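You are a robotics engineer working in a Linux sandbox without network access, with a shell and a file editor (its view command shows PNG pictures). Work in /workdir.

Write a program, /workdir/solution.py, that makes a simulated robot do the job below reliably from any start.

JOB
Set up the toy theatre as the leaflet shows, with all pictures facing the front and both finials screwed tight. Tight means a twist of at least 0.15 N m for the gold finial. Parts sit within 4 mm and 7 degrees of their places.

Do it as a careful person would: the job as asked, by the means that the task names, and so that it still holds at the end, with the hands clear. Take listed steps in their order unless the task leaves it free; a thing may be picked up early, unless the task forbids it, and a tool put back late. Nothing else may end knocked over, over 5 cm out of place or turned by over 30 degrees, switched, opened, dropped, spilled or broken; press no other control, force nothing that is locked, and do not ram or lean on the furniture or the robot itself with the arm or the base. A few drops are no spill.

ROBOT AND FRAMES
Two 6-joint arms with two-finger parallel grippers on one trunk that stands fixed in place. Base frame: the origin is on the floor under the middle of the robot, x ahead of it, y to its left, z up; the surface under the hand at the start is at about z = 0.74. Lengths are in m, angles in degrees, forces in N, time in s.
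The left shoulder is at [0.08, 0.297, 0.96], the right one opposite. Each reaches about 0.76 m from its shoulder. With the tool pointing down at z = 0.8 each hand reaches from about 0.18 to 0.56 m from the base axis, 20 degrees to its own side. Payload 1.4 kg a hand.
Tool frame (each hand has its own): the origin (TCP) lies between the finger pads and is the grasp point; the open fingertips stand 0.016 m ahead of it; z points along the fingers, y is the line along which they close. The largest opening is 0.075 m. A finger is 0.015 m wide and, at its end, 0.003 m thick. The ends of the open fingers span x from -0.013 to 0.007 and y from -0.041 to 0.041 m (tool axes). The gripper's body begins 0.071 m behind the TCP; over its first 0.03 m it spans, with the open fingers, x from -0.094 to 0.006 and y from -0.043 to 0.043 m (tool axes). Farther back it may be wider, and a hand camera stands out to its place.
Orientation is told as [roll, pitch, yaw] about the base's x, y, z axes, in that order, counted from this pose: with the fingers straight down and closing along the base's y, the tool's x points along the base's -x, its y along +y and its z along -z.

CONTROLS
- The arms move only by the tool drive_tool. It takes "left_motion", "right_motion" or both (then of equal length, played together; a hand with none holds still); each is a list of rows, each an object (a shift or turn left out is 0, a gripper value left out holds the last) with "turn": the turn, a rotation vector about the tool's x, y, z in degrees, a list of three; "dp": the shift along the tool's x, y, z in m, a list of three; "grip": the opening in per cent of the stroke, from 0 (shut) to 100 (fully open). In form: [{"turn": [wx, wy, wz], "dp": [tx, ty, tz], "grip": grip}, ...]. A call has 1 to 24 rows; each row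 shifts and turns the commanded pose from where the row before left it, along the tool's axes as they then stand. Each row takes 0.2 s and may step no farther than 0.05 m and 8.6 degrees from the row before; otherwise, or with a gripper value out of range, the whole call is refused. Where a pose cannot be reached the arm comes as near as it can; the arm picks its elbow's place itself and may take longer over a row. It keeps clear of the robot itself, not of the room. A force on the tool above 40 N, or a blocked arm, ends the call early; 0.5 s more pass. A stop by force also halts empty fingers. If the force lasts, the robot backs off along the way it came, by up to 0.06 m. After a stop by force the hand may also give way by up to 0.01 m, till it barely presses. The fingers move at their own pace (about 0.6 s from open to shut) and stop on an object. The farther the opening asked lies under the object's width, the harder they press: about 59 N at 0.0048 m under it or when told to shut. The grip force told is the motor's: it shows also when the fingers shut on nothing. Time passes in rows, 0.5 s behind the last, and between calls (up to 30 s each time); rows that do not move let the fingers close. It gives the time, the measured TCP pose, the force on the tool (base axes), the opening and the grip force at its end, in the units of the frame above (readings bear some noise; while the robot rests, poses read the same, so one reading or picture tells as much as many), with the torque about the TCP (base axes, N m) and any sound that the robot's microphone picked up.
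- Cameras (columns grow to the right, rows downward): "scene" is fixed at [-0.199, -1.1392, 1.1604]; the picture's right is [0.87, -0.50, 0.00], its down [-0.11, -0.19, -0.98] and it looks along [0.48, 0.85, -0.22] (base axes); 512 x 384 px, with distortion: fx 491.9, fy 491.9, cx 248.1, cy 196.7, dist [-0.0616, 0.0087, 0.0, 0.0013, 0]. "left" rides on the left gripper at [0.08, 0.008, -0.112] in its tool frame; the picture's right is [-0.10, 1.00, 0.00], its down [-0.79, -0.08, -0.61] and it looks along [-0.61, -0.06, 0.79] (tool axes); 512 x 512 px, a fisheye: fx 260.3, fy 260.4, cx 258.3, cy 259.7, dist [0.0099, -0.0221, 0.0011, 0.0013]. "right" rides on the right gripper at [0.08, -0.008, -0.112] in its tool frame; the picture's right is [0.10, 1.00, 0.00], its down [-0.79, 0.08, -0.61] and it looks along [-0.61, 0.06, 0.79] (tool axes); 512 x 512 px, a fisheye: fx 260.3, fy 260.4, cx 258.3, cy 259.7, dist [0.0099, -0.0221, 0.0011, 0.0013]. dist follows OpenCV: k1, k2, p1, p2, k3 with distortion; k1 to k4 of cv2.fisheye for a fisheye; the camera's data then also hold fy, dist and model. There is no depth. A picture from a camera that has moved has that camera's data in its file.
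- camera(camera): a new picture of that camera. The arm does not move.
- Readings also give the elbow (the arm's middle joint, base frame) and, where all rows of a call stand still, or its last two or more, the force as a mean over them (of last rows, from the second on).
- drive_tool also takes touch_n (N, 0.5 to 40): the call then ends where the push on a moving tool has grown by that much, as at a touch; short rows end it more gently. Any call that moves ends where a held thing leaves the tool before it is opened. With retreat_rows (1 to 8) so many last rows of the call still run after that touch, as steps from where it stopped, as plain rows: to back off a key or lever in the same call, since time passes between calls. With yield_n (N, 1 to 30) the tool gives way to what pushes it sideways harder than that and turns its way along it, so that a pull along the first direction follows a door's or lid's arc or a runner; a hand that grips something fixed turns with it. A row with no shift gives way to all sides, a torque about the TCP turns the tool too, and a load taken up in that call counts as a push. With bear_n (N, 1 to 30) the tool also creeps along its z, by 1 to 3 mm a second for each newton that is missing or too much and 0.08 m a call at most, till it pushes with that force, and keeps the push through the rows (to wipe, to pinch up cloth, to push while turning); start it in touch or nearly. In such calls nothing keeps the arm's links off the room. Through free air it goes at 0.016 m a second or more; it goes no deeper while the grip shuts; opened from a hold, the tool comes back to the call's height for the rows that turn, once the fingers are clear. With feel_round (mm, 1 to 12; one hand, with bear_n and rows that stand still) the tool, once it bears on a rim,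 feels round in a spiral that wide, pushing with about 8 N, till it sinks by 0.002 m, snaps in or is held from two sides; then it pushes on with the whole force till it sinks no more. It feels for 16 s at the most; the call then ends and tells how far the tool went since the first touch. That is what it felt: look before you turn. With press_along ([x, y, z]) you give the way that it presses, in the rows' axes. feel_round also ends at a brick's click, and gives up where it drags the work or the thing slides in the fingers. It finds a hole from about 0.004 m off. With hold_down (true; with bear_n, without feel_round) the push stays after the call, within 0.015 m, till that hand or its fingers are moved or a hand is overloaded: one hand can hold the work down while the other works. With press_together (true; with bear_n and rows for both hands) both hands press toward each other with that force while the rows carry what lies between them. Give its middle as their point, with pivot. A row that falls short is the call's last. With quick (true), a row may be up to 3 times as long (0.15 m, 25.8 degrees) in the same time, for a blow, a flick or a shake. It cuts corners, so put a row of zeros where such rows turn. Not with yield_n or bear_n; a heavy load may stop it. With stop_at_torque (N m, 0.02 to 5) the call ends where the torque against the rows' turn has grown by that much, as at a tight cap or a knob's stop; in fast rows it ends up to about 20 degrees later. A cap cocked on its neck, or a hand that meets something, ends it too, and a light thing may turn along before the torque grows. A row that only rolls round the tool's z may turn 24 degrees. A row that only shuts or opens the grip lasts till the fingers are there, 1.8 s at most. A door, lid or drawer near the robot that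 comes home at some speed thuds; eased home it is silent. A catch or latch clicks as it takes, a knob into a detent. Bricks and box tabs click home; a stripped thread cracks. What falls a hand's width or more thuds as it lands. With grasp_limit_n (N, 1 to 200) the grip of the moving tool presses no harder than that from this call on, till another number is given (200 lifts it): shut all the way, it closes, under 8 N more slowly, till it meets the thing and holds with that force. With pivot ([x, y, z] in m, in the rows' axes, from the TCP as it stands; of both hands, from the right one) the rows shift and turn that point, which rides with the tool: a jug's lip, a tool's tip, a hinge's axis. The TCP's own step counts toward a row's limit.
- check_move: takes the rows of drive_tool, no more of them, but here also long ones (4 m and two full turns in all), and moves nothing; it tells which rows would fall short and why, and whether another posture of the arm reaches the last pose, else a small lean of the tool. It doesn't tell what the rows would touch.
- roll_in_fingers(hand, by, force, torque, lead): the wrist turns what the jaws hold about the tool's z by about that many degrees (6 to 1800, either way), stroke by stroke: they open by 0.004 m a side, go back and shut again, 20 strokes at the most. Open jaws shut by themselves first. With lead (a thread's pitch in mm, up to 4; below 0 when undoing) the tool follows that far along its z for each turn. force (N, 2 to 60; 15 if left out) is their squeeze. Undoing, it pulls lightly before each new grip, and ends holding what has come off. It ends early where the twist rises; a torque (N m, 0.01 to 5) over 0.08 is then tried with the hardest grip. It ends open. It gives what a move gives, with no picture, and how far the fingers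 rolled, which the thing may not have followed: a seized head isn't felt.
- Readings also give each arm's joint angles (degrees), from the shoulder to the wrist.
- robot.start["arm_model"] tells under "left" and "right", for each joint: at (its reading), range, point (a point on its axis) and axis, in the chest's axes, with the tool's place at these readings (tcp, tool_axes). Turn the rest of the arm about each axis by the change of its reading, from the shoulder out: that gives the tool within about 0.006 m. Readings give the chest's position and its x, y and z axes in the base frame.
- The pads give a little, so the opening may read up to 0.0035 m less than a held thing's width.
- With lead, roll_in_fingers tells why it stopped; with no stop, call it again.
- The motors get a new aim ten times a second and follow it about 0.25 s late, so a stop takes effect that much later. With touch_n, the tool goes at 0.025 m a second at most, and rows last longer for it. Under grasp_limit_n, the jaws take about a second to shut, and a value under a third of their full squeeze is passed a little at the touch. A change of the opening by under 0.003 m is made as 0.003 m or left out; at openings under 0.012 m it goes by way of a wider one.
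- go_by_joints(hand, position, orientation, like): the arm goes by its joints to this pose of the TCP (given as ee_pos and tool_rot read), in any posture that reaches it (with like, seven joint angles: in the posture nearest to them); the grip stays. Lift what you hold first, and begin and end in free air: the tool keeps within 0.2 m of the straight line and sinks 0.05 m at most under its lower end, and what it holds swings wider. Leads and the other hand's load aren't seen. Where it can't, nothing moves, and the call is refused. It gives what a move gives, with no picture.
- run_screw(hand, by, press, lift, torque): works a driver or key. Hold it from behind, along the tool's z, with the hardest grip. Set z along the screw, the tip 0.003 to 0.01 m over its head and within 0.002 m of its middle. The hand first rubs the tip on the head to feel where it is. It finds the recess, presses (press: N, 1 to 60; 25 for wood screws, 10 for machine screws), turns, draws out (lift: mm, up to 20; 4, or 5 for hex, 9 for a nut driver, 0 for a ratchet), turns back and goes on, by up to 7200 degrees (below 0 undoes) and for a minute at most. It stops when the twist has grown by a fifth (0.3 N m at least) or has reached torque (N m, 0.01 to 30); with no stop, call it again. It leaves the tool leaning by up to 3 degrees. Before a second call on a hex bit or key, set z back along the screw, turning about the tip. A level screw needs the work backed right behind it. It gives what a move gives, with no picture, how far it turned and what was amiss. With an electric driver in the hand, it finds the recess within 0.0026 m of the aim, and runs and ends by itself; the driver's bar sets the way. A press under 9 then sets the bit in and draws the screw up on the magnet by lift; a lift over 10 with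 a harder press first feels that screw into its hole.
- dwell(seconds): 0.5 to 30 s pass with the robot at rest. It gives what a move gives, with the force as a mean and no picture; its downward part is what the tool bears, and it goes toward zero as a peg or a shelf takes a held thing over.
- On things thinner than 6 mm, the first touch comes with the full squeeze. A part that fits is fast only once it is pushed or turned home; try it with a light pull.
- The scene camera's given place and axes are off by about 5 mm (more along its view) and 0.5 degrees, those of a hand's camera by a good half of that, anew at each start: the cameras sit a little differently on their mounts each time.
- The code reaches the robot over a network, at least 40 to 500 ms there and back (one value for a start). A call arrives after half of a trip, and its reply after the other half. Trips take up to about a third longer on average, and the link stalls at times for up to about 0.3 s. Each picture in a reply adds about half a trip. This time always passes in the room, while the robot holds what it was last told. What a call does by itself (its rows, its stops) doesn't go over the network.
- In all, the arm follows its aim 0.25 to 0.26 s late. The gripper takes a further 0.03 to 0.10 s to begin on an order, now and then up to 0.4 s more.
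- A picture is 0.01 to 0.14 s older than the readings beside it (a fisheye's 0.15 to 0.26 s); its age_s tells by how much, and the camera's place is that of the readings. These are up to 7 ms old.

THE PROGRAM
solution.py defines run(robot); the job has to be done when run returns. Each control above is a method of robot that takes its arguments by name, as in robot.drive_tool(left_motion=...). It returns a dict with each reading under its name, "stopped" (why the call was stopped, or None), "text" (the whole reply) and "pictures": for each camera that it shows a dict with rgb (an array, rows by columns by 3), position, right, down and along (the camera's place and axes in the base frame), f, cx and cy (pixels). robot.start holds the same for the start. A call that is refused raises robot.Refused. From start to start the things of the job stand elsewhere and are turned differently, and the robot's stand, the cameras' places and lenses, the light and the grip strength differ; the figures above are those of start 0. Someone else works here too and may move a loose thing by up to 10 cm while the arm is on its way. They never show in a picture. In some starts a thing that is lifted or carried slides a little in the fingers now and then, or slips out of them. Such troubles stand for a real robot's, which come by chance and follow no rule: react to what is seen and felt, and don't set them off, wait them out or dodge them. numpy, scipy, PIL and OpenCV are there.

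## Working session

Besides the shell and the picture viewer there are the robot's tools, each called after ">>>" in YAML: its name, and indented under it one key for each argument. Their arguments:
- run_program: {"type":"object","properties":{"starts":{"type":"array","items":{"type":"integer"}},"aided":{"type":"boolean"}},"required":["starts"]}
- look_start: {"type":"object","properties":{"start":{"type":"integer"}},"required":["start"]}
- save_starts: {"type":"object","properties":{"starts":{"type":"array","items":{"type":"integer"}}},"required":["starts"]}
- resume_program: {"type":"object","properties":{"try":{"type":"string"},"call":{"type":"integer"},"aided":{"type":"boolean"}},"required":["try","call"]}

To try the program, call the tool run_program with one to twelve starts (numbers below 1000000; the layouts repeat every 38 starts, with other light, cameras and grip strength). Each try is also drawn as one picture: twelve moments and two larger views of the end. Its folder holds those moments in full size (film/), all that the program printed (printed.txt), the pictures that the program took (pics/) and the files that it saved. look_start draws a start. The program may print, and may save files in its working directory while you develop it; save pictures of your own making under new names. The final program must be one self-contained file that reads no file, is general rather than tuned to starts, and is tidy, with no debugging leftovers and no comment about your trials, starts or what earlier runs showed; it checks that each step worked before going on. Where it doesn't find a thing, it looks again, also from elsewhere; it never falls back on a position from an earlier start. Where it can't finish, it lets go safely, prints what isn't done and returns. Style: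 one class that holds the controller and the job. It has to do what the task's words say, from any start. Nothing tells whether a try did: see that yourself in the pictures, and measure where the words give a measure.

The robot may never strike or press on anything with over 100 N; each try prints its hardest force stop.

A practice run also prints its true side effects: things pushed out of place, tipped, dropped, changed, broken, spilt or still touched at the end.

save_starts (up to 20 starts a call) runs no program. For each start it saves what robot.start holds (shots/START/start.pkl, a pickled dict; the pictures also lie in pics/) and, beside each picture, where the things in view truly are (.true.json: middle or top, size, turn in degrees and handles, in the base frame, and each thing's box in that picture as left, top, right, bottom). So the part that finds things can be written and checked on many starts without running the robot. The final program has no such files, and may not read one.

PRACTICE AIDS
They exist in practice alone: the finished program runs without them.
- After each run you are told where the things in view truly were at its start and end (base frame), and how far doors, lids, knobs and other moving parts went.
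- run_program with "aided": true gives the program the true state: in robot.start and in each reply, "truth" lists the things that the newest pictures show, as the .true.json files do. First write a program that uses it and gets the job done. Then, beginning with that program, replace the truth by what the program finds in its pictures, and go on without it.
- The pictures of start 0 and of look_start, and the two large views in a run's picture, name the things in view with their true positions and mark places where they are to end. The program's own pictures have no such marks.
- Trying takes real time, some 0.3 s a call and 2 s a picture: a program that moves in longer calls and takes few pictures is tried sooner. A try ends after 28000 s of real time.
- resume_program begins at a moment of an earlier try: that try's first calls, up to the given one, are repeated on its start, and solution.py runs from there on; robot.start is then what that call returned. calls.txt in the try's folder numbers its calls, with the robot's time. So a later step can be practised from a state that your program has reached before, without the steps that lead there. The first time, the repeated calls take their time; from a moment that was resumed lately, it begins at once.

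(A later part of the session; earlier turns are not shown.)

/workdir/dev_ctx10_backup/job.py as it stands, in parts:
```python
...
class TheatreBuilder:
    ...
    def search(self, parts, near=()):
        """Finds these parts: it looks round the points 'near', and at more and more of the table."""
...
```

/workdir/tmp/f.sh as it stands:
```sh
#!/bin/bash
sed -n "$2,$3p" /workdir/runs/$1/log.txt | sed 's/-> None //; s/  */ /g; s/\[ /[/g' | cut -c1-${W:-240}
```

```bash
cd /workdir && for s in 78 80 88; do echo == $s; awk '/> peck (right|left) finial/{p=1;c=0} p&&/move|seen|peck|sweep/{c++; if(c<22) print} /< peck|!!/{p=0}' runs/034_start$s/log.txt | sed 's/-> None //; s/  */ /g; s/\[ /[/g' | cut -c1-130; done
```

```text
== 78
 #444 > peck right finial right [right,left]
 #445 < move right [406.7 -100.9 943. ] 0.004 2.4s F[0.8 1.3 0.6] w22.6 err[-0.2 -0.3 -1.4 0.1 0.1 -0.4]
 seen 0.87 col 0.60 sh 0.79 miss [-0.2 -0.5 14.2 -0.2 -0.5 14.2] tilt [0.1 0.2 -0.4]
 #448 < move right [405.9 -96. 931.7] 0.002 3.5s F[2.2 1.3 5.3] w22.6 err[2.7 -1.7 5.2 -0.3 -1.1 0.1]
 seen 0.89 col 0.63 sh 0.77 miss [1. 2.4 10.2 1. 2.4 10.2] tilt [-0.5 -1.1 -0. ]
 #451 < move right [408.4 -100.7 943.5] 0.004 3.2s F[-3.5 -2.7 -1. ] w22.6 err[-0.5 -0.8 -0.5 -0.5 -0.2 -0.1]
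 seen 0.88 col 0.64 sh 0.83 miss [1.3 1.2 15.3 1.3 1.2 15.3] tilt [-0.3 -0.1 0.3]
 #454 < move right [406.6 -101.1 932.7] 0.002 3.3s F[2.3 1.5 4.3] w22.6 err[1.5 0.4 5.2 0.3 -0.5 0.1]
 seen 0.86 col 0.62 sh 0.82 miss [1.1 0.3 10.7 1.1 0.3 10.7] tilt [0.2 -0.4 0.2]
 #457 < move right [406.6 -100.8 943. ] 0.004 3.3s F[1.8 0.4 0.2] w22.6 err[-0.1 0.1 -1.6 -0.1 0.1 -0.1]
 seen 0.85 col 0.62 sh 0.85 miss [0.2 -0.3 14.4 0.2 -0.3 14.4] tilt [-0. 0.1 -0.2]
 #460 < move right [405.8 -100.9 932.1] 0.002 2.6s F[1.2 1.3 1.2] w22.6 err[0.7 -0.3 2.7 0.2 -0.3 -0.1]
 seen 0.86 col 0.63 sh 0.82 miss [1. -1. 7.7 1. -1. 7.7] tilt [0.2 -0.2 0.1]
 #462 < peck 33.1s 
 #568 > peck left finial right [right,left]
 #569 < move right [385. 89.4 941.7] 0.004 3.0s F[-2.4 -2.5 -2.2] w22.6 err[-0.6 -0.7 -1.5 -0.2 0.1 0.2]
 seen 0.89 col 0.35 sh 0.74 miss [-0.1 -1.6 14.2 -0.1 -1.6 14.2] tilt [-0.2 0.1 0.3]
 #572 < move right [385.6 84.5 930.2] 0.002 4.5s F[1.9 1.6 2. ] w22.6 err[-0.2 2.2 6.1 0.8 -0.7 0.2]
 seen 0.86 col 0.38 sh 0.70 miss [-0.9 -1.6 10.5 -0.9 -1.6 10.5] tilt [0.7 -0.8 0.4]
 #575 < move right [385.3 89.4 941.6] 0.004 3.6s F[-1.5 -1.1 -1.1] w22.6 err[-1.6 -0.8 -2.7 0. 0.1 -0. ]
 seen 0.89 col 0.36 sh 0.75 miss [-1.2 -1.2 13.5 -1.2 -1.2 13.5] tilt [0.1 0.1 -0. ]
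 #578 < move right [385.3 89.2 931.1] 0.002 4.3s F[1.3 0.9 5.3] w22.6 err[1.1 0.9 4.7 0.6 -0.6 -0. ]
 seen 0.89 col 0.35 sh 0.71 miss [-0.1 1.1 10.7 -0.1 1.1 10.7] tilt [0.5 -0.8 -0.2]
 #581 < move right [387.3 88.7 941.7] 0.004 4.8s F[-2.5 -1.8 -2.1] w22.6 err[-0.4 -0.5 -5.3 -0.2 0.1 0.3]
 seen 0.90 col 0.37 sh 0.67 miss [-1. 1.4 9.7 -1. 1.4 9.7] tilt [-0.1 0.3 0.6]
 #584 < move right [387.4 86.9 931.2] 0.002 4.5s F[0.7 1.7 1.9] w22.6 err[-1.5 0.4 2.2 0.4 -0.2 0.2]
 seen 0.89 col 0.36 sh 0.67 miss [-1. 0.9 7.7 -1. 0.9 7.7] tilt [0.4 -0.2 0.6]
 #586 < peck 41.9s 
== 80
 #455 > peck right finial right [right,left]
 #456 < move right [424.3 -202.1 944.6] 0.004 2.3s F[-1. -0.8 -0.1] w22.2 err[-0.2 -0.8 -1.5 -0. 0. 0. ]
 seen 0.91 col 0.62 sh 0.90 miss [-0.3 -3.1 17.7 -0.3 -3.1 17.7] tilt [0.1 -0. -0. ]
 #459 < move right [422.8 -194.9 930.1] 0.002 4.0s F[-0.4 0.4 4. ] w22.2 err[0.7 -1.8 3.3 -0.1 -0.3 -0.2]
 seen 0.87 col 0.59 sh 0.82 miss [0.5 3.7 7. 0.5 3.7 7. ] tilt [-0.1 -0.2 -0.1]
 #462 < move right [423.5 -199.9 942.6] 0.004 5.0s F[-0.1 0.6 -1.7] w22.2 err[0.1 1.5 -1.4 0.2 0.2 -0.1]
 seen 0.89 col 0.58 sh 0.81 miss [0.4 3.2 14. 0.4 3.2 14. ] tilt [0.3 0.1 0. ]
 #465 < move right [424.1 -200.5 929.2] 0.002 5.8s F[1.6 1.9 3.7] w22.2 err[-0.1 2. 4. 0.5 -0.3 0.1]
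 seen 0.89 col 0.56 sh 0.88 miss [0.5 2.2 6.5 0.5 2.2 6.5] tilt [0.5 -0.3 0.2]
 #468 < move right [423.1 -200.4 942.9] 0.004 4.5s F[-0.3 1. -1. ] w22.2 err[0.5 1.6 -2.3 0.5 0.1 0.2]
 seen 0.89 col 0.59 sh 0.86 miss [0.6 1.5 13.5 0.6 1.5 13.5] tilt [0.6 -0. 0.2]
 #471 < move right [423.4 -201.4 928.9] 0.002 6.2s F[1.4 -0.2 3.9] w22.2 err[0. 1.9 4. 0.8 -0.2 0. ]
 seen 0.89 col 0.58 sh 0.80 miss [0.4 1.7 6.2 0.4 1.7 6.2] tilt [0.7 -0.4 -0.2]
 #474 < move right [423. -200.8 943.1] 0.004 4.2s F[-1.6 0. -1.1] w22.2 err[0.1 1.6 -3.6 0.5 0.1 -0.1]
 seen 0.89 col 0.58 sh 0.82 miss [0.5 1.1 12.3 0.5 1.1 12.3] tilt [0.7 -0. -0.1]
 #477 < move right [423.5 -202.2 929. ] 0.002 6.0s F[1.8 1.8 5.8] w22.2 err[1.2 2.3 4.1 0.7 -0.2 -0. ]
 seen 0.88 col 0.59 sh 0.80 miss [0.4 1.8 5.9 0.4 1.8 5.9] tilt [0.6 -0.2 0. ]
 #480 < move right [423.5 -201.1 943.4] 0.004 5.3s F[-0.3 -0.2 -1.5] w22.2 err[0.2 1.5 -3.9 0.4 0.4 0. ]
 seen 0.87 col 0.59 sh 0.83 miss [0.4 1.3 11.9 0.4 1.3 11.9] tilt [0.6 0.2 0.1]
 #483 < move right [424.4 -202.5 929.3] 0.002 5.4s F[1.2 1.4 3.1] w22.2 err[-0.2 1.9 3.7 0.8 -0.2 -0. ]
 seen 0.89 col 0.57 sh 0.80 miss [0.3 1.8 5.7 0.3 1.8 5.7] tilt [0.7 -0.3 -0. ]
 #657 > peck left finial right [right,left]
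 #658 < move right [387.7 -7.5 942.1] 0.004 3.0s F[-0.4 -0.2 -0.3] w22.6 err[-2.2 -0.5 -3.7 -0.2 0.4 0.1]
 seen 0.88 col 0.47 sh 0.64 miss [-1.8 -1.4 11.7 -1.8 -1.4 11.7] tilt [-0.1 0.4 0. ]
 #661 < move right [388.4 -11.8 931.4] 0.002 3.6s F[-0.4 -0.5 0.5] w22.6 err[-0.4 2.2 5.3 0.4 -0.5 0.4]
 seen 0.91 col 0.42 sh 0.75 miss [-0.8 -2. 9.8 -0.8 -2. 9.8] tilt [0.4 -0.5 0.4]
 #664 < move right [387.8 -6.5 942.8] 0.004 3.2s F[-5. -4.1 -3. ] w22.6 err[-1.4 -0.5 -1.9 -0.2 0.4 0.1]
 seen 0.90 col 0.43 sh 0.71 miss [-0.2 -2. 14.3 -0.2 -2. 14.3] tilt [-0.2 0.3 0. ]
 #667 < move right [387.4 -6.1 931.4] 0.002 3.1s F[0.5 0.7 3.3] w22.6 err[-0.2 -0.8 5.4 0.2 -0.5 -0.1]
 seen 0.91 col 0.44 sh 0.76 miss [-0.7 -0.8 9.9 -0.7 -0.8 9.9] tilt [0. -0.5 0. ]
 #670 < move right [388.1 -6.2 942.6] 0.004 3.1s F[-0.4 -1. -1. ] w22.6 err[-1.5 -0.1 -1.6 0. 0.2 0. ]
 seen 0.90 col 0.43 sh 0.69 miss [-0.6 0.1 14.3 -0.6 0.1 14.3] tilt [-0. 0.2 -0. ]
 #673 < move right [387.7 -6.1 931.4] 0.002 3.8s F[2.1 0.6 4. ] w22.6 err[0.1 -0.7 1.8 -0. -0.1 -0. ]
 seen 0.90 col 0.42 sh 0.79 miss [0.8 -0.1 6.6 0.8 -0.1 6.6] tilt [0. -0.1 0.1]
 #675 < peck 32.6s 
== 88
 #522 > peck right finial right [right,left]
 #523 < move right [418. -103.8 942.9] 0.004 3.9s F[0.9 -0.2 -0.1] w22.5 err[-0.8 0. -1.8 -0.1 -0. -0. ]
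 seen 0.90 col 0.41 sh 0.80 miss [-0.6 -0.1 13.9 -0.6 -0.1 13.9] tilt [-0.2 -0.1 -0. ]
 #526 < move right [417.1 -99.1 931.8] 0.002 5.4s F[1.7 -0.7 3.8] w22.5 err[-0.4 -1.7 2.3 -0.3 0.1 -0.2]
 seen 0.92 col 0.41 sh 0.73 miss [-0.3 0.9 6.3 -0.3 0.9 6.3] tilt [-0.3 0.1 -0.2]
 #529 < move right [417.3 -102.2 943.8] 0.004 6.2s F[0. -0.2 -1.3] w22.5 err[-0.4 -0.7 -2.2 -0.4 0.1 0. ]
 seen 0.92 col 0.40 sh 0.69 miss [-0.1 0.1 13.5 -0.1 0.1 13.5] tilt [-0.3 0.1 0.4]
 #532 < move right [416.3 -102.3 929.3] 0.002 7.4s F[1.3 0.6 2.7] w22.5 err[-1.2 -0.8 4.4 0.1 -0.4 -0.1]
 seen 0.91 col 0.42 sh 0.70 miss [-0.3 -0.4 6.1 -0.3 -0.4 6.1] tilt [-0. -0.4 -0.2]
 #535 < move right [415.7 -102.4 943.9] 0.004 4.9s F[-1.8 -0.8 -2. ] w22.5 err[0.2 0.4 -4. -0.1 0.1 0.1]
 seen 0.90 col 0.43 sh 0.74 miss [-0.1 -0.3 12.1 -0.1 -0.3 12.1] tilt [-0.1 0. 0. ]
 #538 < move right [416.2 -101.8 929.2] 0.002 7.6s F[0.7 0.9 5.6] w22.5 err[-0.2 0.1 4.5 -0.1 -0.2 -0.1]
 seen 0.91 col 0.43 sh 0.74 miss [-0.2 -0.6 6.2 -0.2 -0.6 6.2] tilt [-0.1 -0.1 -0.1]
 #541 < move right [416.3 -101.5 943.8] 0.004 5.8s F[2.3 0.6 0.3] w22.5 err[-0.4 -0.1 -2.7 -0.1 0. 0. ]
 seen 0.92 col 0.40 sh 0.69 miss [-0.1 -0.8 13.1 -0.1 -0.8 13.1] tilt [-0.2 0. -0.1]
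 #544 < move right [416.2 -100.9 929. ] 0.002 7.8s F[3.1 1.4 5.9] w22.2 err[0.2 -0.6 4.3 -0.2 0.2 0.2]
 seen 0.92 col 0.42 sh 0.77 miss [-0.1 -0.9 6.5 -0.1 -0.9 6.5] tilt [-0.1 0.1 0.1]
 #547 < move right [416.8 -100.8 943.4] 0.004 6.1s F[-0.5 0.1 -1.1] w22.2 err[-0.4 -0.3 -1.9 -0.1 0. 0. ]
 seen 0.90 col 0.41 sh 0.68 miss [-0.1 -0.3 13.4 -0.1 -0.3 13.4] tilt [-0.2 0. 0. ]
 #550 < move right [416.6 -100. 929.1] 0.002 9.1s F[1.4 0. 3.5] w22.2 err[-0.4 -1.2 4.6 -0.2 -0.1 -0.1]
 seen 0.93 col 0.41 sh 0.75 miss [-0.2 -0.6 6.4 -0.2 -0.6 6.4] tilt [-0.2 -0. -0.1]
 #718 > peck right finial right [right,left]
 #719 < move right [422.6 -133.9 943.3] 0.004 2.7s F[0.6 -0.7 0.6] w22.5 err[0.5 -0.5 -0. -0.2 -0.2 -0.1]
 seen 0.88 col 0.27 sh 0.59 miss [1.6 -1.2 16.6 1.6 -1.2 16.6] tilt [-0.2 -0.2 -0. ]
 #722 < move right [419.7 -129.7 931.5] 0.002 2.8s F[1.3 -0.2 0.3] w22.5 err[0.1 0.1 -0.2 0.1 0.2 -0.2]
 seen 0.86 col 0.28 sh 0.45 miss [-0.1 4.6 3.6 -0.1 4.6 3.6] tilt [0.1 0.2 -0.2]
 #725 < move right [422.1 -134.3 943.3] 0.004 2.5s F[-0.8 -0.1 -0.8] w22.5 err[-0.7 -0.5 -0.6 -0.1 0.1 0.1]
 seen 0.90 col 0.26 sh 0.64 miss [0.1 0.1 16.3 0.1 0.1 16.3] tilt [0.1 0.1 0.4]
 #728 < move right [420.9 -133.9 928. ] 0.002 3.6s F[0.4 0.3 1.2] w22.5 err[0.5 0.1 0.6 -0. -0.2 -0.2]
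 seen 0.86 col 0.27 sh 0.65 miss [1.4 -0.3 1.7 1.4 -0.3 1.7] tilt [-0.2 -0.3 -0.3]
 #730 < peck 19.5s 
```

```bash
cd /workdir && awk '/> peck right finial/{p=1;c=0} p&&/move|seen|peck|sweep/{c++; if(c>21&&c<110) print} /< screw|!!/{p=0}' runs/034_start80/log.txt | sed 's/-> None //; s/  */ /g; s/\[ /[/g' | cut -c1-130
```

```text
 #486 < move right [423.4 -201.7 943.6] 0.004 4.8s F[-2.1 0.2 -2.1] w22.2 err[-0.2 1.5 -2.6 0.6 0.2 0.1]
 seen 0.88 col 0.59 sh 0.74 miss [0.4 1.4 13.2 0.4 1.4 13.2] tilt [0.7 0. 0.2]
 #489 < move right [422.9 -204.1 929.6] 0.002 5.9s F[1.6 0.7 2.4] w22.2 err[0.6 2.7 3.3 1.1 -0.4 0. ]
 seen 0.86 col 0.62 sh 0.77 miss [0.3 1.6 5.6 0.3 1.6 5.6] tilt [0.9 -0.5 0. ]
 #492 < move right [422.8 -202.3 943.8] 0.004 4.4s F[-1.1 -0.5 -1.2] w22.2 err[0.2 2.1 -2.5 0.7 0.1 0. ]
 seen 0.88 col 0.59 sh 0.79 miss [0.4 1.9 13.3 0.4 1.9 13.3] tilt [0.8 -0.1 -0.3]
 #495 < move right [424.2 -205. 929.9] 0.002 7.0s F[3.2 2.6 5.7] w22.2 err[0.6 3.9 3. 0.8 -0.1 -0.1]
 seen 0.89 col 0.57 sh 0.80 miss [0.3 2. 5.1 0.3 2. 5.1] tilt [0.8 -0.1 0.2]
 #498 < move right [423.7 -202.4 944.1] 0.004 6.4s F[-3. -0.5 -1.4] w22.2 err[-0.1 1.9 -1.2 0.7 0.4 -0.3]
 seen 0.90 col 0.59 sh 0.80 miss [0.3 1.9 15.1 0.3 1.9 15.1] tilt [0.8 0.1 -0.4]
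 #501 < move right [423.7 -203.7 929.7] 0.002 6.6s F[2. 1. 4.2] w22.2 err[0.7 2.6 3.6 1. -0. 0.1]
 seen 0.85 col 0.61 sh 0.76 miss [0.3 1.7 5.4 0.3 1.7 5.4] tilt [0.9 -0.1 0.2]
 #504 < move right [423.6 -202.4 944. ] 0.004 5.1s F[-0.4 -0.8 -1.1] w22.2 err[-0.8 1.7 -3.9 0.8 0.1 -0.1]
 seen 0.89 col 0.58 sh 0.79 miss [0.2 1.2 12.2 0.2 1.2 12.2] tilt [0.9 -0.1 -0.1]
 #507 < move right [422.8 -205.9 929.8] 0.002 7.3s F[0.5 1.4 2.7] w22.2 err[0.4 3.6 3.3 1.1 -0.4 0.1]
 seen 0.89 col 0.58 sh 0.81 miss [0.3 1.4 5.6 0.3 1.4 5.6] tilt [1. -0.5 0.2]
 #510 < move right [422.4 -202.6 943.8] 0.004 4.8s F[-0.9 -0.4 -1.8] w22.2 err[0.4 2.7 -5. 0.8 0.3 0. ]
 seen 0.88 col 0.58 sh 0.83 miss [0.2 1.4 10.7 0.2 1.4 10.7] tilt [0.8 0. -0.2]
 #513 < move right [424.3 -204. 929.9] 0.002 7.2s F[0.4 1.6 4.4] w22.2 err[0.3 2.2 2.9 0.8 -0. -0.1]
 seen 0.86 col 0.60 sh 0.78 miss [0.2 1.6 5.2 0.2 1.6 5.2] tilt [0.8 -0.1 0. ]
 #516 < move right [423.6 -202.2 944. ] 0.004 6.0s F[-0.6 -0.9 -1.7] w22.2 err[-0.4 2.3 -0.4 0.7 0.3 0.2]
 seen 0.87 col 0.58 sh 0.83 miss [0.2 2. 15.3 0.2 2. 15.3] tilt [0.8 0.2 -0.2]
 #519 < move right [422.5 -204.8 930. ] 0.002 6.4s F[2.7 2.2 3.4] w22.2 err[1.3 2.6 3.2 1. -0.3 0.1]
 seen 0.89 col 0.59 sh 0.76 miss [0.4 1.9 5.3 0.4 1.9 5.3] tilt [0.9 -0.4 0.7]
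 #522 < move right [422.8 -203. 944.1] 0.004 4.6s F[-0.3 0.2 -1. ] w22.2 err[-0.3 2.8 -3.4 0.7 0.3 0.1]
 seen 0.89 col 0.57 sh 0.79 miss [0.2 1.3 12.6 0.2 1.3 12.6] tilt [0.9 0.1 -0.3]
 #525 < move right [424.1 -206.2 930. ] 0.002 7.7s F[1. 1.4 3.9] w22.2 err[0.1 3.8 3.1 1. -0.1 0. ]
 seen 0.86 col 0.59 sh 0.82 miss [0.2 1.7 5.2 0.2 1.7 5.2] tilt [0.9 -0.2 0.3]
 #528 < move right [423.1 -202.6 944. ] 0.004 5.0s F[-4.6 -1.8 -3.7] w22.2 err[-0.4 3.4 -3.4 0.6 0.4 0. ]
 seen 0.87 col 0.60 sh 0.72 miss [0.2 1.8 12.5 0.2 1.8 12.5] tilt [0.7 0.2 -0.5]
 #531 < move right [423.9 -203.4 930. ] 0.002 6.1s F[2.5 2.2 2.9] w22.2 err[0.7 1.6 3.1 0.8 -0.1 -0.1]
 seen 0.86 col 0.62 sh 0.77 miss [0.2 1.7 5.2 0.2 1.7 5.2] tilt [0.8 -0.1 0.2]
 #534 < move right [423.5 -202.4 943.9] 0.004 4.9s F[-0.3 -0.6 -1.5] w22.2 err[-0.8 2. -3.9 0.7 0.2 0. ]
 seen 0.87 col 0.60 sh 0.80 miss [0.1 1.4 11.5 0.1 1.4 11.5] tilt [0.8 0. -0.2]
 #537 < move right [422. -206.1 930.2] 0.002 6.5s F[2.2 0.9 2. ] w22.2 err[1.6 3.4 2.9 0.9 -0.2 0.1]
 seen 0.85 col 0.60 sh 0.74 miss [0.3 1.8 5.1 0.3 1.8 5.1] tilt [0.9 -0.4 0.4]
 #540 < move right [422.6 -203. 944.2] 0.004 4.6s F[-0.7 -0.2 -1.1] w22.2 err[0.6 2.4 -3.6 0.6 0.4 0. ]
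 seen 0.86 col 0.60 sh 0.78 miss [0.2 1.3 12.7 0.2 1.3 12.7] tilt [0.8 0.2 -0.2]
 #543 < move right [425.2 -205.1 930. ] 0.002 7.2s F[1.5 2.1 4.4] w22.2 err[-0.1 3.4 2.8 0.9 0.2 0.2]
 seen 0.89 col 0.61 sh 0.78 miss [0.1 1.8 5.1 0.1 1.8 5.1] tilt [0.8 0.1 0.3]
 #546 < move right [424.1 -202.5 944.1] 0.004 5.9s F[0.3 0.7 -1.8] w22.2 err[-1.4 1.9 -3.5 0.6 0.3 -0.1]
 seen 0.91 col 0.59 sh 0.82 miss [0.1 1.3 11.6 0.1 1.3 11.6] tilt [0.8 0.2 -0.2]
 #549 < move right [422.2 -203.7 930.5] 0.002 6.8s F[1.3 0.5 2.6] w22.2 err[0.9 2.7 2.5 0.9 -0.2 0.1]
 seen 0.88 col 0.59 sh 0.79 miss [0.1 1.7 4.7 0.1 1.7 4.7] tilt [0.8 -0.3 -0. ]
 #551 < peck 257.0s 
 #553 sweep 34 False J6 -110 Tz 0.05 F [1.7 0.4 1.8] err [-0.1 -1.2 2.4]
 #556 sweep 40 False J6 110 Tz -0.01 F [0.1 0.3 -0.5] err [-0.8 -0.4 0.3]
 seen 0.97 col 0.59 sh 0.84 miss [-0.4 1.4 5.4 -0.4 1.4 5.4] tilt [0.8 -0.3 -0. ]
 #559 < move right [423.6 -200. 933.9] 0.004 1.2s F[-0.4 0. 0.6] w36.3 err[-1.5 -0.8 -0.9 0.1 0. -0.1]
 #560 < move right [424.7 -199.4 934.5] 0.004 0.7s F[-0.9 -0.5 -1.1] w36.3 err[-1.2 -0. -1.2 -0.1 0.4 -0. ]
 #563 sweep 39 False J6 -110 Tz 0.04 F [1.4 -0.3 0.8] err [-0.1 -0.6 0.3]
 #566 sweep 40 False J6 110 Tz 0.01 F [0.3 1.7 -0.2] err [0.8 -0. 0.9]
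 #569 sweep 39 False J6 -110 Tz 0.06 F [2.3 -0.6 0.7] err [-0.8 0.3 2.1]
 #572 sweep 40 False J6 110 Tz -0.05 F [0.9 0.3 -0.8] err [-0.6 -0.2 0.5]
 seen 0.97 col 0.54 sh 0.87 miss [-0.1 0.7 4.9 -0.1 0.7 4.9] tilt [0.8 -0.3 -0.1]
 #577 sweep 39 False J6 -110 Tz 0.04 F [2.2 0.1 0.5] err [-0.2 -0. 1.3]
 #580 sweep 40 False J6 110 Tz -0.01 F [1.4 0.6 -0.1] err [0.3 0.2 0.5]
 #583 sweep 39 False J6 -110 Tz 0.03 F [1.6 0.1 0.1] err [-0.8 0.1 1.3]
 #586 sweep 40 False J6 110 Tz -0.02 F [1.8 0.5 -0.1] err [0.7 0.7 0.4]
 seen 0.96 col 0.56 sh 0.89 miss [0.2 0.3 4.2 0.2 0.3 4.2] tilt [0.8 -0.3 -0.2]
 #591 sweep 39 False J6 -110 Tz 0.07 F [1.2 0.2 1.4] err [-0.7 0.3 1.8]
 #594 sweep 40 False J6 110 Tz -0.01 F [1. 1.2 -0.1] err [0.3 -0.4 0.8]
 #597 sweep 39 False J6 -110 Tz 0.06 F [0.8 0.2 1.5] err [-0.8 -0.2 1.8]
 #600 sweep 40 False J6 110 Tz -0.05 F [1.5 0.8 1.2] err [0.4 0.4 -0.2]
 seen 0.97 col 0.55 sh 0.88 miss [0.6 -0.1 3. 0.6 -0.1 3. ] tilt [0.8 -0.2 -0.2]
 #605 sweep 39 False J6 -110 Tz 0.06 F [0.9 -0.2 2.1] err [-1.6 0.2 2.1]
 #608 sweep 40 False J6 110 Tz -0.03 F [0.3 0.5 0.8] err [0.2 0.6 -0.2]
 #611 sweep 39 False J6 -110 Tz 0.0 F [2.1 -0.8 1.2] err [-1.6 0.4 0.7]
 #614 sweep 40 False J6 110 Tz -0.02 F [1.3 1.4 0. ] err [1.1 0.1 0.5]
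 seen 0.93 col 0.55 sh 0.92 miss [0.7 -0.2 1.8 0.7 -0.2 1.8] tilt [0.9 -0.2 -0.2]
 #617 < move right [423.9 -201. 930.4] 0.004 1.0s F[1.8 1.2 0.3] w36.3 err[0.3 0.2 -0.4 -0. 0.1 0. ]
 #619 sweep 39 True J6 18 Tz -0.01 F [1. 0. 1.] err [0.5 -1. 0.7]
 #621 sweep 17 False J6 110 Tz -0.05 F [0.4 0.4 0. ] err [0.7 0.3 -0. ]
 seen 0.97 col 0.52 sh 0.96 miss [0.5 -0.1 1.4 0.5 -0.1 1.4] tilt [0.9 -0.2 -0.2]
 #624 sweep 1 False J6 104 Tz 0.0 F [-1.5 -1.1 1.1] err [-1.3 -0.1 -1.7]
 #625 sweep 1 False J6 98 Tz -0.02 F [-0.8 0.2 -0.9] err [-1.5 -0.5 -1.6]
 #626 sweep 1 False J6 92 Tz 0.02 F [-0.4 -0.2 -0.3] err [-1.3 -0.6 -2.1]
 #627 sweep 1 False J6 86 Tz 0.0 F [-1.7 -0.3 -0.4] err [-1. -0.8 -1.4]
 #628 sweep 1 False J6 80 Tz 0.0 F [-4.8 -1.4 -1.8] err [-0.9 -0.1 -1.3]
 #629 sweep 1 False J6 74 Tz 0.01 F [-3.8 -1.2 -1.1] err [-0.6 -0.5 -0.5]
 #630 sweep 1 False J6 69 Tz 0.01 F [-1.6 -1. -0.1] err [-1.5 -0.9 -1.5]
 #631 sweep 1 False J6 63 Tz 0.01 F [-0.5 0.2 -0.2] err [-0.6 0.1 -1.1]
 #632 sweep 1 False J6 57 Tz 0.02 F [-1.7 0.5 -0.5] err [-1. -0.2 -1.6]
 #633 sweep 1 False J6 52 Tz 0.02 F [-1.3 0.4 0.3] err [-0.8 -1.2 -1. ]
 #634 sweep 11 False J6 110 Tz 0.0 F [0.8 0.2 0.4] err [-1.1 -0.1 -0.7]
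 #636 sweep 1 False J6 105 Tz 0.17 F [-0.1 0.1 -0.2] err [-0.5 0.8 -0.8]
 #637 sweep 1 False J6 99 Tz 0.2 F [-1.4 -0.9 0.2] err [0.2 0.6 -0.9]
 #638 sweep 1 False J6 93 Tz 0.24 F [-5.1 -2.1 0.5] err [-0.6 1.5 -1. ]
```

```bash
cd /workdir && W=210 tmp/f.sh 034_start88 238 400 | grep -v "^ *#[0-9]* [<>] \(aim\|scan\|stand_by\|take\|insert\)" | cut -c1-210
```

```text
== checkpoint 134 tower t=215.3
#134 > install tower
 #134 plan tower 2.1 r4 1s
 #135 < set_opening right 0.018 1.1s F[-0.3 -0.5 0.2] w18.0
 #136 < travel right [493.7 -274.8 907.1] -> True 1.8s F[-0.9 0.3 -1.3] w18.0 err[0.7 0.3 2.1 -0.4 -0.5 0.3]
 #137 align ok 0.1s [(739, 0.92)] {'stage': (323, 0.99), 'tower': (61, 0.48)} r[1.7 3.4 1.4 -0.6 0.6 -0.4] pt[0.1 -0.2 0. 0.1 -0.1 -0.1]
 seen 0.82 col 0.61 sh 0.48
 #138 < move right [493.4 -269.1 888. ] 1.1s F[0.1 -0.1 0.4] w18.0 err[-0.3 -1. -0.8 -0.1 0. -0.1]
 #139 align ok 0.1s [(745, 0.92)] {'stage': (327, 0.98), 'tower': (65, 0.6)} r[-1. 0.3 -0.6 -0. 0.1 0.2] pt[-0.1 -0. 0. 0.1 0.1 -0. ]
 seen 0.84 col 0.52 sh 0.60
 #140 < move right [493.5 -260.2 859.5] 1.3s F[-2.5 -0.5 0.6] w18.0 err[-0.7 0.2 -1.1 0. -0.1 -0.2]
 #141 align ok 0.1s [(754, 0.92)] {'stage': (336, 0.98), 'tower': (101, 0.83)} r[0. -0.3 -0.5 0.1 0.1 0.1] pt[-0.1 -0.1 0.1 0.1 0.1 -0.2]
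 seen 0.93 col 0.44 sh 0.88
 #142 < set_opening right 0 2.1s F[-1.5 -0.3 0.1] w3.3
 #143 < move right [492.4 -259.8 888. ] 5.4s F[-0.9 -0.1 -0.5] w3.3 err[0.6 0.2 0.1 -0.2 0.1 0.1]
 #143 > park left
 #144 < travel left [270. 360. 970.] -> True 5.6s F[-1.9 -1. -0.8] w13.5 err[0.7 -1.7 0.8 -0.2 0.1 0.2]
 #144 < park -> True 5.6s 
 #145 < travel right [543.4 -15.5 905.6] -> True 4.3s F[-8.7 -1.1 -1.6] w3.3 err[-0.2 -1.9 2. -0. -0.2 0. ]
 #146 align ok 0.2s [(1229, 0.89)] {'stage': (507, 0.93), 'tower': (20, 0.45)} r[-3.2 1.7 3.3 0.2 -0.2 0.4] pt[-0. 0. 0. 0. 0.1 0. ]
 seen 0.45 col 0.67 sh 0.45 miss [1.2 -3.1 37.5 1.1 -3.1 37.6] tilt [-0.2 0.3 -0.2]
 #147 < set_opening left 0 1.9s F[0.1 -0.6 0.8] w0.0
 #148 < travel left [554. 75.2 921.5] -> True 4.6s F[3.7 0.2 0.3] w0.0 err[1. 2.5 2.7 0.4 -0. 0.5]
 #150 align ok 0.3s [(1086, 0.94), (717, 0.85)] {'stage': (805, 0.87), 'tower': (222, 0.89)} r[-0.9 2.1 -0.2 -0.1 0. 0. ] l[0.6 0.2 0.5 -0.4 -0.1 0.1] pt[0.3 -1. 0.2 -0.9 -0.1 -0.5]
 seen 0.76 col 0.43 sh 0.89 miss [4. -3.3 36.8 3.5 -3.3 37.4] tilt [-1. -0. -0.7]
 #150 > peck tower right [right,left]
 #151 < move right [543.1 -16.4 882.5] 0.004 2.7s F[2.8 0.4 0.2] w3.3 err[-0.1 0.8 -0.2 0.1 -0.2 0.1]
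 #153 align ok 0.3s [(1124, 0.94), (700, 0.84)] {'stage': (831, 0.88), 'tower': (212, 0.85)} r[0.5 -1.6 -0.6 0.2 -0. 0. ] l[-0.9 0.6 -0.4 0. -0.1 -0.1] pt[0.3 -1.3 -0.2 -0.5 -0.2 -0.2]
 seen 0.77 col 0.34 sh 0.85 miss [-1.6 -0.2 17.2 -1.7 -0.2 17.5] tilt [-0.4 -0.2 -0.1]
 #154 < move right [543.4 -16. 872.2] 0.002 5.4s F[-2.5 -0.6 1.3] w3.3 err[-0.3 -0.3 2.1 0. 0. 0.1]
 #156 align ok 0.2s [(1101, 0.94), (665, 0.8)] {'stage': (803, 0.84), 'tower': (201, 0.87)} r[1.5 -1.1 1. 0.1 0. -0.2] l[-0. -0. 0. 0. -0. 0.] pt[-0.4 0.1 -0.3 -0. 0.2 -0.1]
 seen 0.76 col 0.33 sh 0.87 miss [-1.8 1.6 8.1 -1.7 1.6 8.1] tilt [-0. 0.2 0.2]
 #156 < peck 11.9s 
 #156 > press_home tower right [right,left]
 #157 < move right [543.4 -16.1 862. ] 0.002 6.3s F[0.1 -2. 4.1] w3.3 err[-1. 0.7 11.3 1.1 0.3 0. ]
 #159 align ok 0.2s [(1129, 0.94), (674, 0.77)] {'stage': (798, 0.83), 'tower': (204, 0.82)} r[-0.2 0.4 -1.5 -0.1 0.1 0.1] l[0. 0. -0. 0. -0. 0.] pt[-0.3 -0.2 0.2 -0. 0.2 0. ]
 seen 0.75 col 0.33 sh 0.82 miss [-1.4 1.6 8.9 -1.5 1.6 8.2] tilt [1.1 0.4 -0.1]
 #160 < move right [543.4 -15.9 857.8] 0.002 4.6s F[1.2 -1.3 5.6] w3.3 err[-0.4 -0. 16.6 1.1 0.3 -0.1]
 #162 align ok 0.2s [(1119, 0.94), (684, 0.77)] {'stage': (802, 0.83), 'tower': (211, 0.84)} r[-0.3 0.3 -0.3 -0. 0.1 0.1] l[0. 0. -0. 0. -0. 0.] pt[-0.3 0.3 0.1 0.1 0.2 0. ]
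 seen 0.71 col 0.32 sh 0.84 miss [-1.1 2.1 9.1 -1.3 2.1 8.3] tilt [1.3 0.6 -0.2]
 #163 < move right [543.4 -16. 851.8] 0.002 5.1s F[0.6 -1.7 7.1] w3.3 err[-0.5 -0.5 22.6 1.6 0.1 -0.3]
 #165 align ok 0.2s [(1135, 0.94), (683, 0.77)] {'stage': (805, 0.82), 'tower': (207, 0.82)} r[0.1 0. -0.3 -0. 0. -0. ] l[0. -0. 0. 0. 0. 0.] pt[-0.3 -0.1 0. -0.1 0.2 0.1]
 seen 0.73 col 0.32 sh 0.82 miss [-0.9 2.3 9.3 -1.1 2.3 8.3] tilt [1.5 0.2 -0.2]
 #166 < move right [543.4 -16. 865.7] 0.002 7.5s F[-3.2 -1.4 2.5] w3.3 err[-0.5 0.9 9.2 1.1 0.1 -0. ]
 #167 < set_opening right 0.013 1.6s F[-2.1 -0.8 0. ] w13.2
 #167 < press_home 31.0s 
 #168 < move right [543.7 -35.6 922.7] 5.5s F[6.6 1.3 0.1] w13.2 err[-0.5 1.3 2.2 0.1 -0.5 0.2]
 #170 align ok 0.2s [(1094, 0.91), (705, 0.63)] {'stage': (745, 0.83), 'tower': (262, 0.34)} r[-0.4 0.1 2.7 0.1 -0.1 0. ] l[0. 0. 0. 0. 0. 0.] pt[-0.1 -0.4 0.4 0.4 -3.2 -0.1]
 seen 0.90 col 0.33 sh 0.60 miss [0.1 2.3 11.6 0.9 2.4 9.3] tilt [3.5 -4.1 1.1]
#170 !! install: the tower doesn't sit right
== checkpoint 170 RECOVER t=261.7
#171 < move left [550.4 97. 944.6] 1.4s F[1.2 -0.6 0.1] w0.0 err[-0.2 -0.5 -1.3 -0.1 0.4 0. ]
#172 < move right [543. -43. 950.4] 0.9s F[-2.5 0. 0.7] w13.2 err[-0.8 -0.5 -2.6 0.1 0. -0.1]
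#172 > search [tower,left post,right post,arch] [[0.5 -0. 0.8]]
 #173 < travel left [532.8 46.8 930.5] -> True 1.2s F[2.9 -0.3 0.6] w0.0 err[-0.6 1. 1. -0.3 -0.3 -0.2]
 #174 align ok 0.1s [(983, 0.83)] {'stage': (483, 0.92)} l[-1.3 1. -0.7 0.1 -0.2 0.1]
 #175 < set_opening right 0 0.7s F[-2.4 -0.4 -0.9] w0.0
 #176 < travel right [472.4 -331. 929.7] -> True 3.6s F[1.8 -0.5 0.3] w0.0 err[-0.7 1. -1. 0.3 0.1 -0.1]
 #177 align ok 0.2s [(662, 0.82)] {'stage': (107, 0.92)} r[-1.9 -0.2 0.7 0.1 -0.4 -0.1]
 #178 < travel right [597.8 -268.2 929. ] -> True 1.8s F[-5.3 -1.2 -1.2] w0.0 err[-2.5 -1. 1.2 0.1 0. -0.2]
 #179 align ok 0.2s [(423, 0.92)] {'stage': (31, 0.87)} r[-0.3 0.2 -0.1 0.1 -0.2 0.3]
 #180 < travel left [430.6 -11.2 948. ] -> True 1.6s F[5.2 -3.4 1.6] w0.0 err[0.1 -0.5 -1.8 -0.1 0.3 -0.1]
 #181 align ok 0.2s [(1074, 0.91)] {'stage': (468, 0.91)} l[-1.4 -1.5 2.4 0. -0.2 0.5]
 #181 locate 4 views 50s tower [22. -52.1 58.5] left post [75.3 -242.9 65.4] right post [-20.1 -359.7 3.1] arch [-25. -170.4 10.2] right finial [-120.6 -313.9 -4. ] left finial [-120.4 -234.1 -3.9]
#181 < search 63.6s 
#181 > install tower
 #181 plan tower 2.4 r4 1s
 #182 < set_opening right 0.018 15.6s F[-1.1 -0.9 -0.5] w18.0
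 #184 < travel right [543.6 -83. 942.9] -> True 4.1s F[1.6 -0.9 0.7] w18.0 err[0.4 -1.7 3.4 -0.3 -0.9 0.1]
 #185 align ok 0.2s [(1214, 0.9)] {'stage': (403, 1.0), 'tower': (74, 0.43)} r[-0.9 -0.5 -0.6 0.1 0.1 0. ] pt[0.3 0.4 0. 0.2 0.4 0.6]
 seen 0.83 col 0.47 sh 0.43 miss [-0.1 4.3 11.1 0.2 5.3 2.4] tilt [13.2 0.3 0.5]
 #186 < move right [545.4 -74.6 924.8] 1.0s F[-1.4 0.1 0.3] w18.0 err[0.8 0.8 0.6 -0.1 -0.3 -0.1]
 #187 align ok 0.1s [(1272, 0.91)] {'stage': (449, 0.97), 'tower': (55, 0.62)} r[-0.2 0.4 -0.1 -0.1 -0. 0.1] pt[1.1 0.1 0. 0. -0.6 0.1]
 seen 0.86 col 0.59 sh 0.62 miss [1. 4.4 11.2 1.3 5.4 2.5] tilt [13.2 -0.3 0.5]
 #188 < move right [544.7 -63.8 902.2] 1.2s F[1.2 0.7 0. ] w18.0 err[0.3 -0.5 0.2 0. 0. -0.2]
 #189 align ok 0.2s [(1312, 0.92)] {'stage': (461, 0.97), 'tower': (59, 0.59)} r[-0. 0. -0.4 0. 0.1 -0. ] pt[-0.9 0.1 0. 0.2 0.5 0.7]
 seen 0.87 col 0.58 sh 0.59 miss [-0.1 4.5 11.2 0.7 5.5 2.4] tilt [13.4 0. 1.2]
 #190 < move right [544.8 -48.9 870.6] 1.3s F[-1.6 -0.3 0.4] w18.0 err[-1.2 -1.1 -3. -0.1 0.6 -0.1]
 #191 align ok 0.1s [(1360, 0.89)] {'stage': (491, 0.97), 'tower': (96, 0.51)} r[0. -0.4 0.2 0.1 -0.1 0.1] pt[-0.2 0.3 0.4 0.4 0.2 -0.2]
 seen 0.93 col 0.50 sh 0.60 miss [-0.3 2.6 11.5 0.2 3.5 3. ] tilt [12.9 0.3 0.7]
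 #192 < move right [544.9 -49.9 871.3] 1.0s F[1.9 -0.7 -0.5] w18.0 err[0.4 0.4 -1.5 0.1 -0.2 -0. ]
 #193 < set_opening right 0 2.0s F[0.7 0. 0.4] w3.0
 #194 < move right [545.2 -49.7 899.4] 2.8s F[-1. -0.7 0.3] w3.0 err[0.2 0.1 2.9 0.1 -0. 0. ]
 #194 > park left
 #195 < travel left [270. 360. 970.] -> True 4.6s F[1.6 -0.6 0.6] w0.0 err[-0.1 -2.5 0.7 0.1 0.4 0.6]
 #195 < park -> True 4.6s 
 #196 < travel right [543.9 -27.8 906.6] -> True 1.9s F[1. -0.9 0. ] w3.0 err[-0.1 -1.8 0.5 0.3 -0.2 -0.1]
 #197 align ok 0.2s [(1232, 0.9)] {'stage': (524, 0.94), 'tower': (45, 0.64)} r[-2.2 1.3 0.7 -0.1 -0. 0.2] pt[0.1 -0.1 -0. -0. -0. -0.1]
 seen 0.64 col 0.54 sh 0.64 miss [1.9 -2.9 38.9 1.6 -2.9 38.7] tilt [0.2 -0.1 -0.4]
 #198 < travel left [556.1 59. 896.4] -> True 4.4s F[-4.3 2. -0.2] w0.0 err[-1.5 1.4 0.9 0.4 -0. 0.3]
 #200 align ok 0.4s [(977, 0.93), (555, 0.87)] {'stage': (726, 0.89), 'tower': (245, 0.87)} r[-0. 0.2 -0. -0. -0. -0. ] l[-0.4 0.7 -0.4 -0.3 -0.1 -0.1] pt[-0.1 0.9 -1.2 0.7 0.1 -0.5]
 seen 0.84 col 0.41 sh 0.87 miss [1.8 -1.8 37.9 1.3 -1.8 37.3] tilt [0.9 -0.1 -0.8]
 #200 > peck tower right [right,left]
 #201 < move right [543.8 -27.2 885. ] 0.004 3.3s F[6. 0.9 0.4] w3.0 err[-0.7 0.4 -2.4 -0.1 -0.1 -0. ]
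 #203 align ok 0.3s [(1011, 0.93), (570, 0.81)] {'stage': (740, 0.88), 'tower': (260, 0.79)} r[0.3 -1.3 -0.1 0.3 -0.1 0.1] l[-0.1 -0.1 0. -0. -0. 0. ] pt[0.8 0.7 0.1 0.1 -0.4 -0. ]
 seen 0.84 col 0.34 sh 0.79 miss [-1.7 0.8 14.9 -1.7 0.8 14.9] tilt [-0. -0.2 -0.1]
 #204 < move right [543.8 -27.5 874.4] 0.002 3.3s F[-2.6 -1.1 0.4] w3.0 err[-0.2 -0.1 3.1 -0. -0.1 -0. ]
 #206 align ok 0.3s [(997, 0.94), (555, 0.83)] {'stage': (736, 0.88), 'tower': (247, 0.84)} r[1.2 0.1 0.7 -0.1 0. -0.2] l[-0.1 -0. 0. 0. 0. -0. ] pt[-0.6 -0.5 -0.4 -0. 0.3 -0.1]
 seen 0.81 col 0.34 sh 0.84 miss [-0.1 0.8 9.2 -0.1 0.8 9.2] tilt [-0. -0.1 0. ]
 #207 < move right [543.8 -27.2 885.3] 0.004 3.1s F[-6.8 -1.3 -0.6] w3.0 err[-0.6 -1. -1.4 0.1 0.3 -0. ]
 #208 < move right [543.9 -27.7 874.8] 0.002 4.0s F[2.7 0.5 2.2] w3.0 err[-0.8 0.2 2.2 0.4 0.1 -0.1]
 #210 align ok 0.3s [(997, 0.93), (564, 0.8)] {'stage': (718, 0.87), 'tower': (262, 0.8)} r[0.1 -0.2 -0.7 0. 0. 0. ] l[-0. -0. -0. 0. 0. -0.] pt[0.1 -0.2 0. 0. -0. 0. ]
 seen 0.84 col 0.33 sh 0.80 miss [-1.2 -0.1 9.6 -1.3 -0.1 9.3] tilt [0.4 0.1 -0.1]
 #211 < move right [543.9 -26.8 885.2] 0.004 3.3s F[-1.6 -0.4 -0.8] w3.0 err[-2.3 0.1 -3.8 0.2 0.3 0. ]
 #212 < move right [544.4 -27.3 874.7] 0.002 2.8s F[-2. -1.1 1.4] w3.0 err[0.1 -0.2 2.3 0.3 0.1 -0.1]
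 #214 align ok 0.3s [(1008, 0.93), (534, 0.82)] {'stage': (730, 0.87), 'tower': (233, 0.82)} r[-0.2 0.4 0.7 -0. -0. 0. ] l[0. -0. 0. 0. 0. -0.] pt[-0.1 0.2 0.2 0. 0. 0. ]
 seen 0.79 col 0.34 sh 0.82 miss [0.7 0.4 8.4 0.6 0.4 8.2] tilt [0.4 0.2 -0.1]
 #214 < peck 27.4s 
 #214 > press_home tower right [right,left]
 #215 < move right [543.9 -26.9 864.1] 0.002 6.1s F[-0.8 -0.7 3.2] w3.0 err[0.3 -0.3 10.7 0.8 -0.2 -0.1]
 #217 align ok 0.2s [(1011, 0.93), (544, 0.85)] {'stage': (742, 0.87), 'tower': (239, 0.85)} r[-0.3 0.1 -1.4 -0.1 0.1 0.1] l[-0. 0. -0. 0. 0. -0.] pt[-0.1 -0.7 -0.2 -0.2 0.1 -0.1]
 seen 0.80 col 0.34 sh 0.85 miss [0.8 -0.3 7.9 0.6 -0.3 7.5] tilt [0.6 -0.1 -0.3]
 #218 < move right [544. -26.6 860.2] 0.002 4.0s F[2.6 -1.6 6.2] w3.0 err[0.4 -1.5 15.3 0.7 -0.1 -0.3]
 #220 align ok 0.2s [(1014, 0.93), (545, 0.84)] {'stage': (742, 0.88), 'tower': (241, 0.85)} r[-0. 0.1 -0.3 -0. -0. 0. ] l[-0. -0. 0. -0. 0. 0.] pt[-0.1 0. 0. -0.1 0.1 -0.1]
 seen 0.82 col 0.35 sh 0.85 miss [0.9 -0.3 7.9 0.6 -0.3 7.5] tilt [0.6 -0.1 -0.4]
 #221 < move right [544. -26.7 854.2] 0.002 4.6s F[-1.3 -3.1 6.1] w3.0 err[0.5 -1.8 21.5 0.8 -0.3 -0.3]
 #223 align ok 0.2s [(1017, 0.92), (538, 0.83)] {'stage': (744, 0.87), 'tower': (233, 0.82)} r[-0.1 -0.2 -0. 0.1 0. 0. ] l[0. -0. -0. 0. 0. 0.] pt[-0.1 0.2 0. 0.1 0. 0. ]
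 seen 0.83 col 0.32 sh 0.82 miss [0.7 -0.1 7.9 0.5 -0.1 7.3] tilt [0.9 -0.2 -0.3]
 #224 < move right [544.1 -26.7 868.2] 0.002 6.6s F[-6.1 -2.6 2.2] w3.0 err[-0.1 -0.2 9. 0.4 -0.4 0. ]
 #225 < set_opening right 0.013 1.3s F[-2.5 -0.7 -0.8] w13.2
 #225 < press_home 28.7s 
 #226 < move right [544.8 -44.5 925.2] 2.1s F[-6.8 -1.2 -1.5] w13.2 err[-0.5 2. 5.5 -0.1 -0.5 0.2]
 #228 align ok 0.3s [(900, 0.93), (548, 0.73)] {'stage': (671, 0.89), 'tower': (229, 0.53)} r[-3.3 3.9 3. -0.2 -0.1 0.3] l[0. -0.1 -0. -0. 0. 0. ] st[-0.3 0.1 0. 0. 0. -0. ] pt[-0.3 0.1 -0.7 -0.2 -2.3 0.5]
 seen 0.87 col 0.30 sh 0.85 miss [0.9 -1.5 4. 0.6 -1.5 1.5] tilt [3.7 -0.3 -0.5]
#228 !! install: the tower doesn't sit right
== checkpoint 228 RECOVER t=370.3
#229 < move left [551.3 79.7 920.1] 1.3s F[1.6 -1.4 -0.4] w0.0 err[-0.2 -0.1 -0.6 -0.2 0.2 -0.1]
#230 < move right [548.6 -53.5 955.4] 1.0s F[-0.6 -1.5 -1.4] w13.2 err[-5.6 -0.9 -6.6 -0.3 0.4 0. ]
#230 > search [tower,left post,right post,arch] [[0.5 -0. 0.8]]
```

```bash
cd /workdir && cat > tmp/v1.py <<'EOF'
# heights at pecks and presses
import sys,re
for run in sys.argv[1:]:
    print('==',run); cur=None
    for l in open(f'runs/{run}/log.txt'):
        m=re.search(r'> peck ([a-z ]+?) (left|right) \[',l)
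        if m: cur=m.group(1); out=[]; low=False
        if cur is None: continue
        if '< move' in l: low='0.002' in l; 
        if '> press_home' in l: out.append('|')
        if '< press_home' in l: out.append('/'); low=True
        m=re.search(r'miss \[(.*?)\]',l)
        if m and low:
            v=list(map(float,m.group(1).split())); out.append(f'{max(v[2],v[5]):.1f}')
        if '< install' in l or '!!' in l or '> screw' in l:
            if 'finial' not in cur: print(f'  {cur:12s}',' '.join(out), '!!' if '!!' in l else '')
            cur=None
EOF
python tmp/v1.py 032_start61 032_start55 032_start66 032_start40 034_start78 034_start104 034_start80 034_start88
```

```text
== 032_start61
  flower bank  11.3 7.3 | 0.5 / 
  creature     8.6 8.7 8.0 | 0.4 / 
  pine tree    5.8 | 0.8 / 
  oak tree     8.3 | 0.5 / 
  tower        6.0 | 0.0 / 
  mountain     10.1 7.9 | 0.1 / 
  night sky    10.7 3.3 | 0.1 / 
  left post    11.7 6.5 | -0.3 / 
  right post   10.2 | 0.2 / 
  arch         11.2 | 1.1 / 
== 032_start55
  flower bank  9.0 5.8 | 0.6 / 
  creature     10.3 10.4 10.5 6.0 | 1.0 / 
  pine tree    7.6 | -0.2 / 
  oak tree     10.7 5.0 | 0.6 / 
  tower        7.5 | -0.2 / 
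  mountain     7.1 | 0.2 / 
  night sky    11.2 10.4 10.4 10.9 10.7 9.9 10.0 10.1 10.3 10.5 11.0 10.8 10.4 10.5 4.6 | 0.5 / 
  left post    6.3 | 0.2 / 
  right post   9.3 | -1.0 / 
  arch         19.6 11.1 | 0.4 / 
== 032_start66
  flower bank  14.3 10.3 13.6 3.9 | 1.8 / 
  creature     5.9 | -0.2 / 
  pine tree    7.9 | 0.1 / 
  oak tree     7.4 | 1.0 / 
  tower        4.9 | -0.5 / 
  mountain     5.5 | -0.1 / 
  night sky    9.8 10.7 10.5 9.2 4.2 | 0.1 / 
  right post   11.4 7.5 | -0.3 / 
  left post    11.2 9.4 | -0.6 / 
  arch         19.3 20.4 19.2 13.6 | 0.5 / 
== 032_start40
  flower bank  8.6 5.1 | 0.8 / 
  creature     7.8 | -0.1 / 
  pine tree    7.1 | -0.2 / 
  oak tree     9.1 5.2 | 0.8 / 
  tower        8.3 | 7.7 7.8 7.4 / 
  mountain     6.8 | 0.2 / 
  night sky    10.4 9.2 10.3 9.2 10.2 9.1 8.6 8.9 9.7 10.3 9.8 10.7 9.1 9.8 10.6 10.4 9.0 7.0 | -0.1 / 
  right post   4.1 | -0.1 / 
  left post    11.4 5.8 | -0.6 / 
  arch         13.8 | 0.5 / 
== 034_start78
  flower bank  8.2 | 0.6 / 
  creature     8.6 8.3 | 0.0 / 
  pine tree    7.8 | 7.9 7.5 7.4 / 
  oak tree     8.5 4.8 | 0.5 / 
  tower        7.2 | -0.6 / 
  mountain     8.7 8.4 | 8.2 8.0 7.9 / 
  night sky    10.2 8.1 | 0.2 / 
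  right post   10.4 | 10.1 10.1 9.8 / 
  left post    11.2 6.7 | -0.1 / 
  arch         11.9 | 0.9 / 
== 034_start104
  flower bank  9.2 7.9 | 4.3 2.4 / 
  creature     10.2 5.4 | 0.1 / 
  pine tree    6.1 | 0.1 / 
  oak tree     10.3 7.2 | 0.3 / 
  tower        8.6 8.6 5.3 | -0.5 / 
  mountain     4.4 | -0.2 / 
  night sky    7.5 | -0.1 / 
  right post   11.8 9.7 | -0.2 / 
  left post    9.2 | -0.3 / 
  arch         11.4 | 0.3 / 
== 034_start80
  flower bank  9.7 5.8 | -0.2 / 
  creature     7.2 | 0.5 / 
  pine tree    7.3 | -0.2 / 
  oak tree     8.9 9.1 10.5 6.0 | 0.5 / 
  tower        8.9 5.3 | -0.3 / 
  mountain     2.9 | 0.7 / 
  night sky    9.8 9.8 5.7 | 0.0 / 
  right post   9.8 | 2.5 / 
  left post    11.3 7.8 | -0.3 / 
  arch         12.8 | 1.0 / 
== 034_start88
  flower bank  6.4 | 0.3 / 
  creature     6.7 | -0.0 / 
  pine tree    8.2 | 8.0 7.7 7.5 / 
  oak tree     7.5 | -0.4 / 
  tower        8.1 | 8.9 9.1 9.3 / !!
  tower        9.2 9.6 8.4 | 7.9 7.9 7.9 / !!
  tower        5.6 | 0.0 / 
  mountain     7.8 | 7.5 7.4 7.3 / 
  night sky    8.1 | -0.0 / 
  left post    9.0 | -0.6 / 
  right post   10.1 | 10.0 10.0 9.9 / 
  arch         20.5 12.4 | 0.7 / 
```

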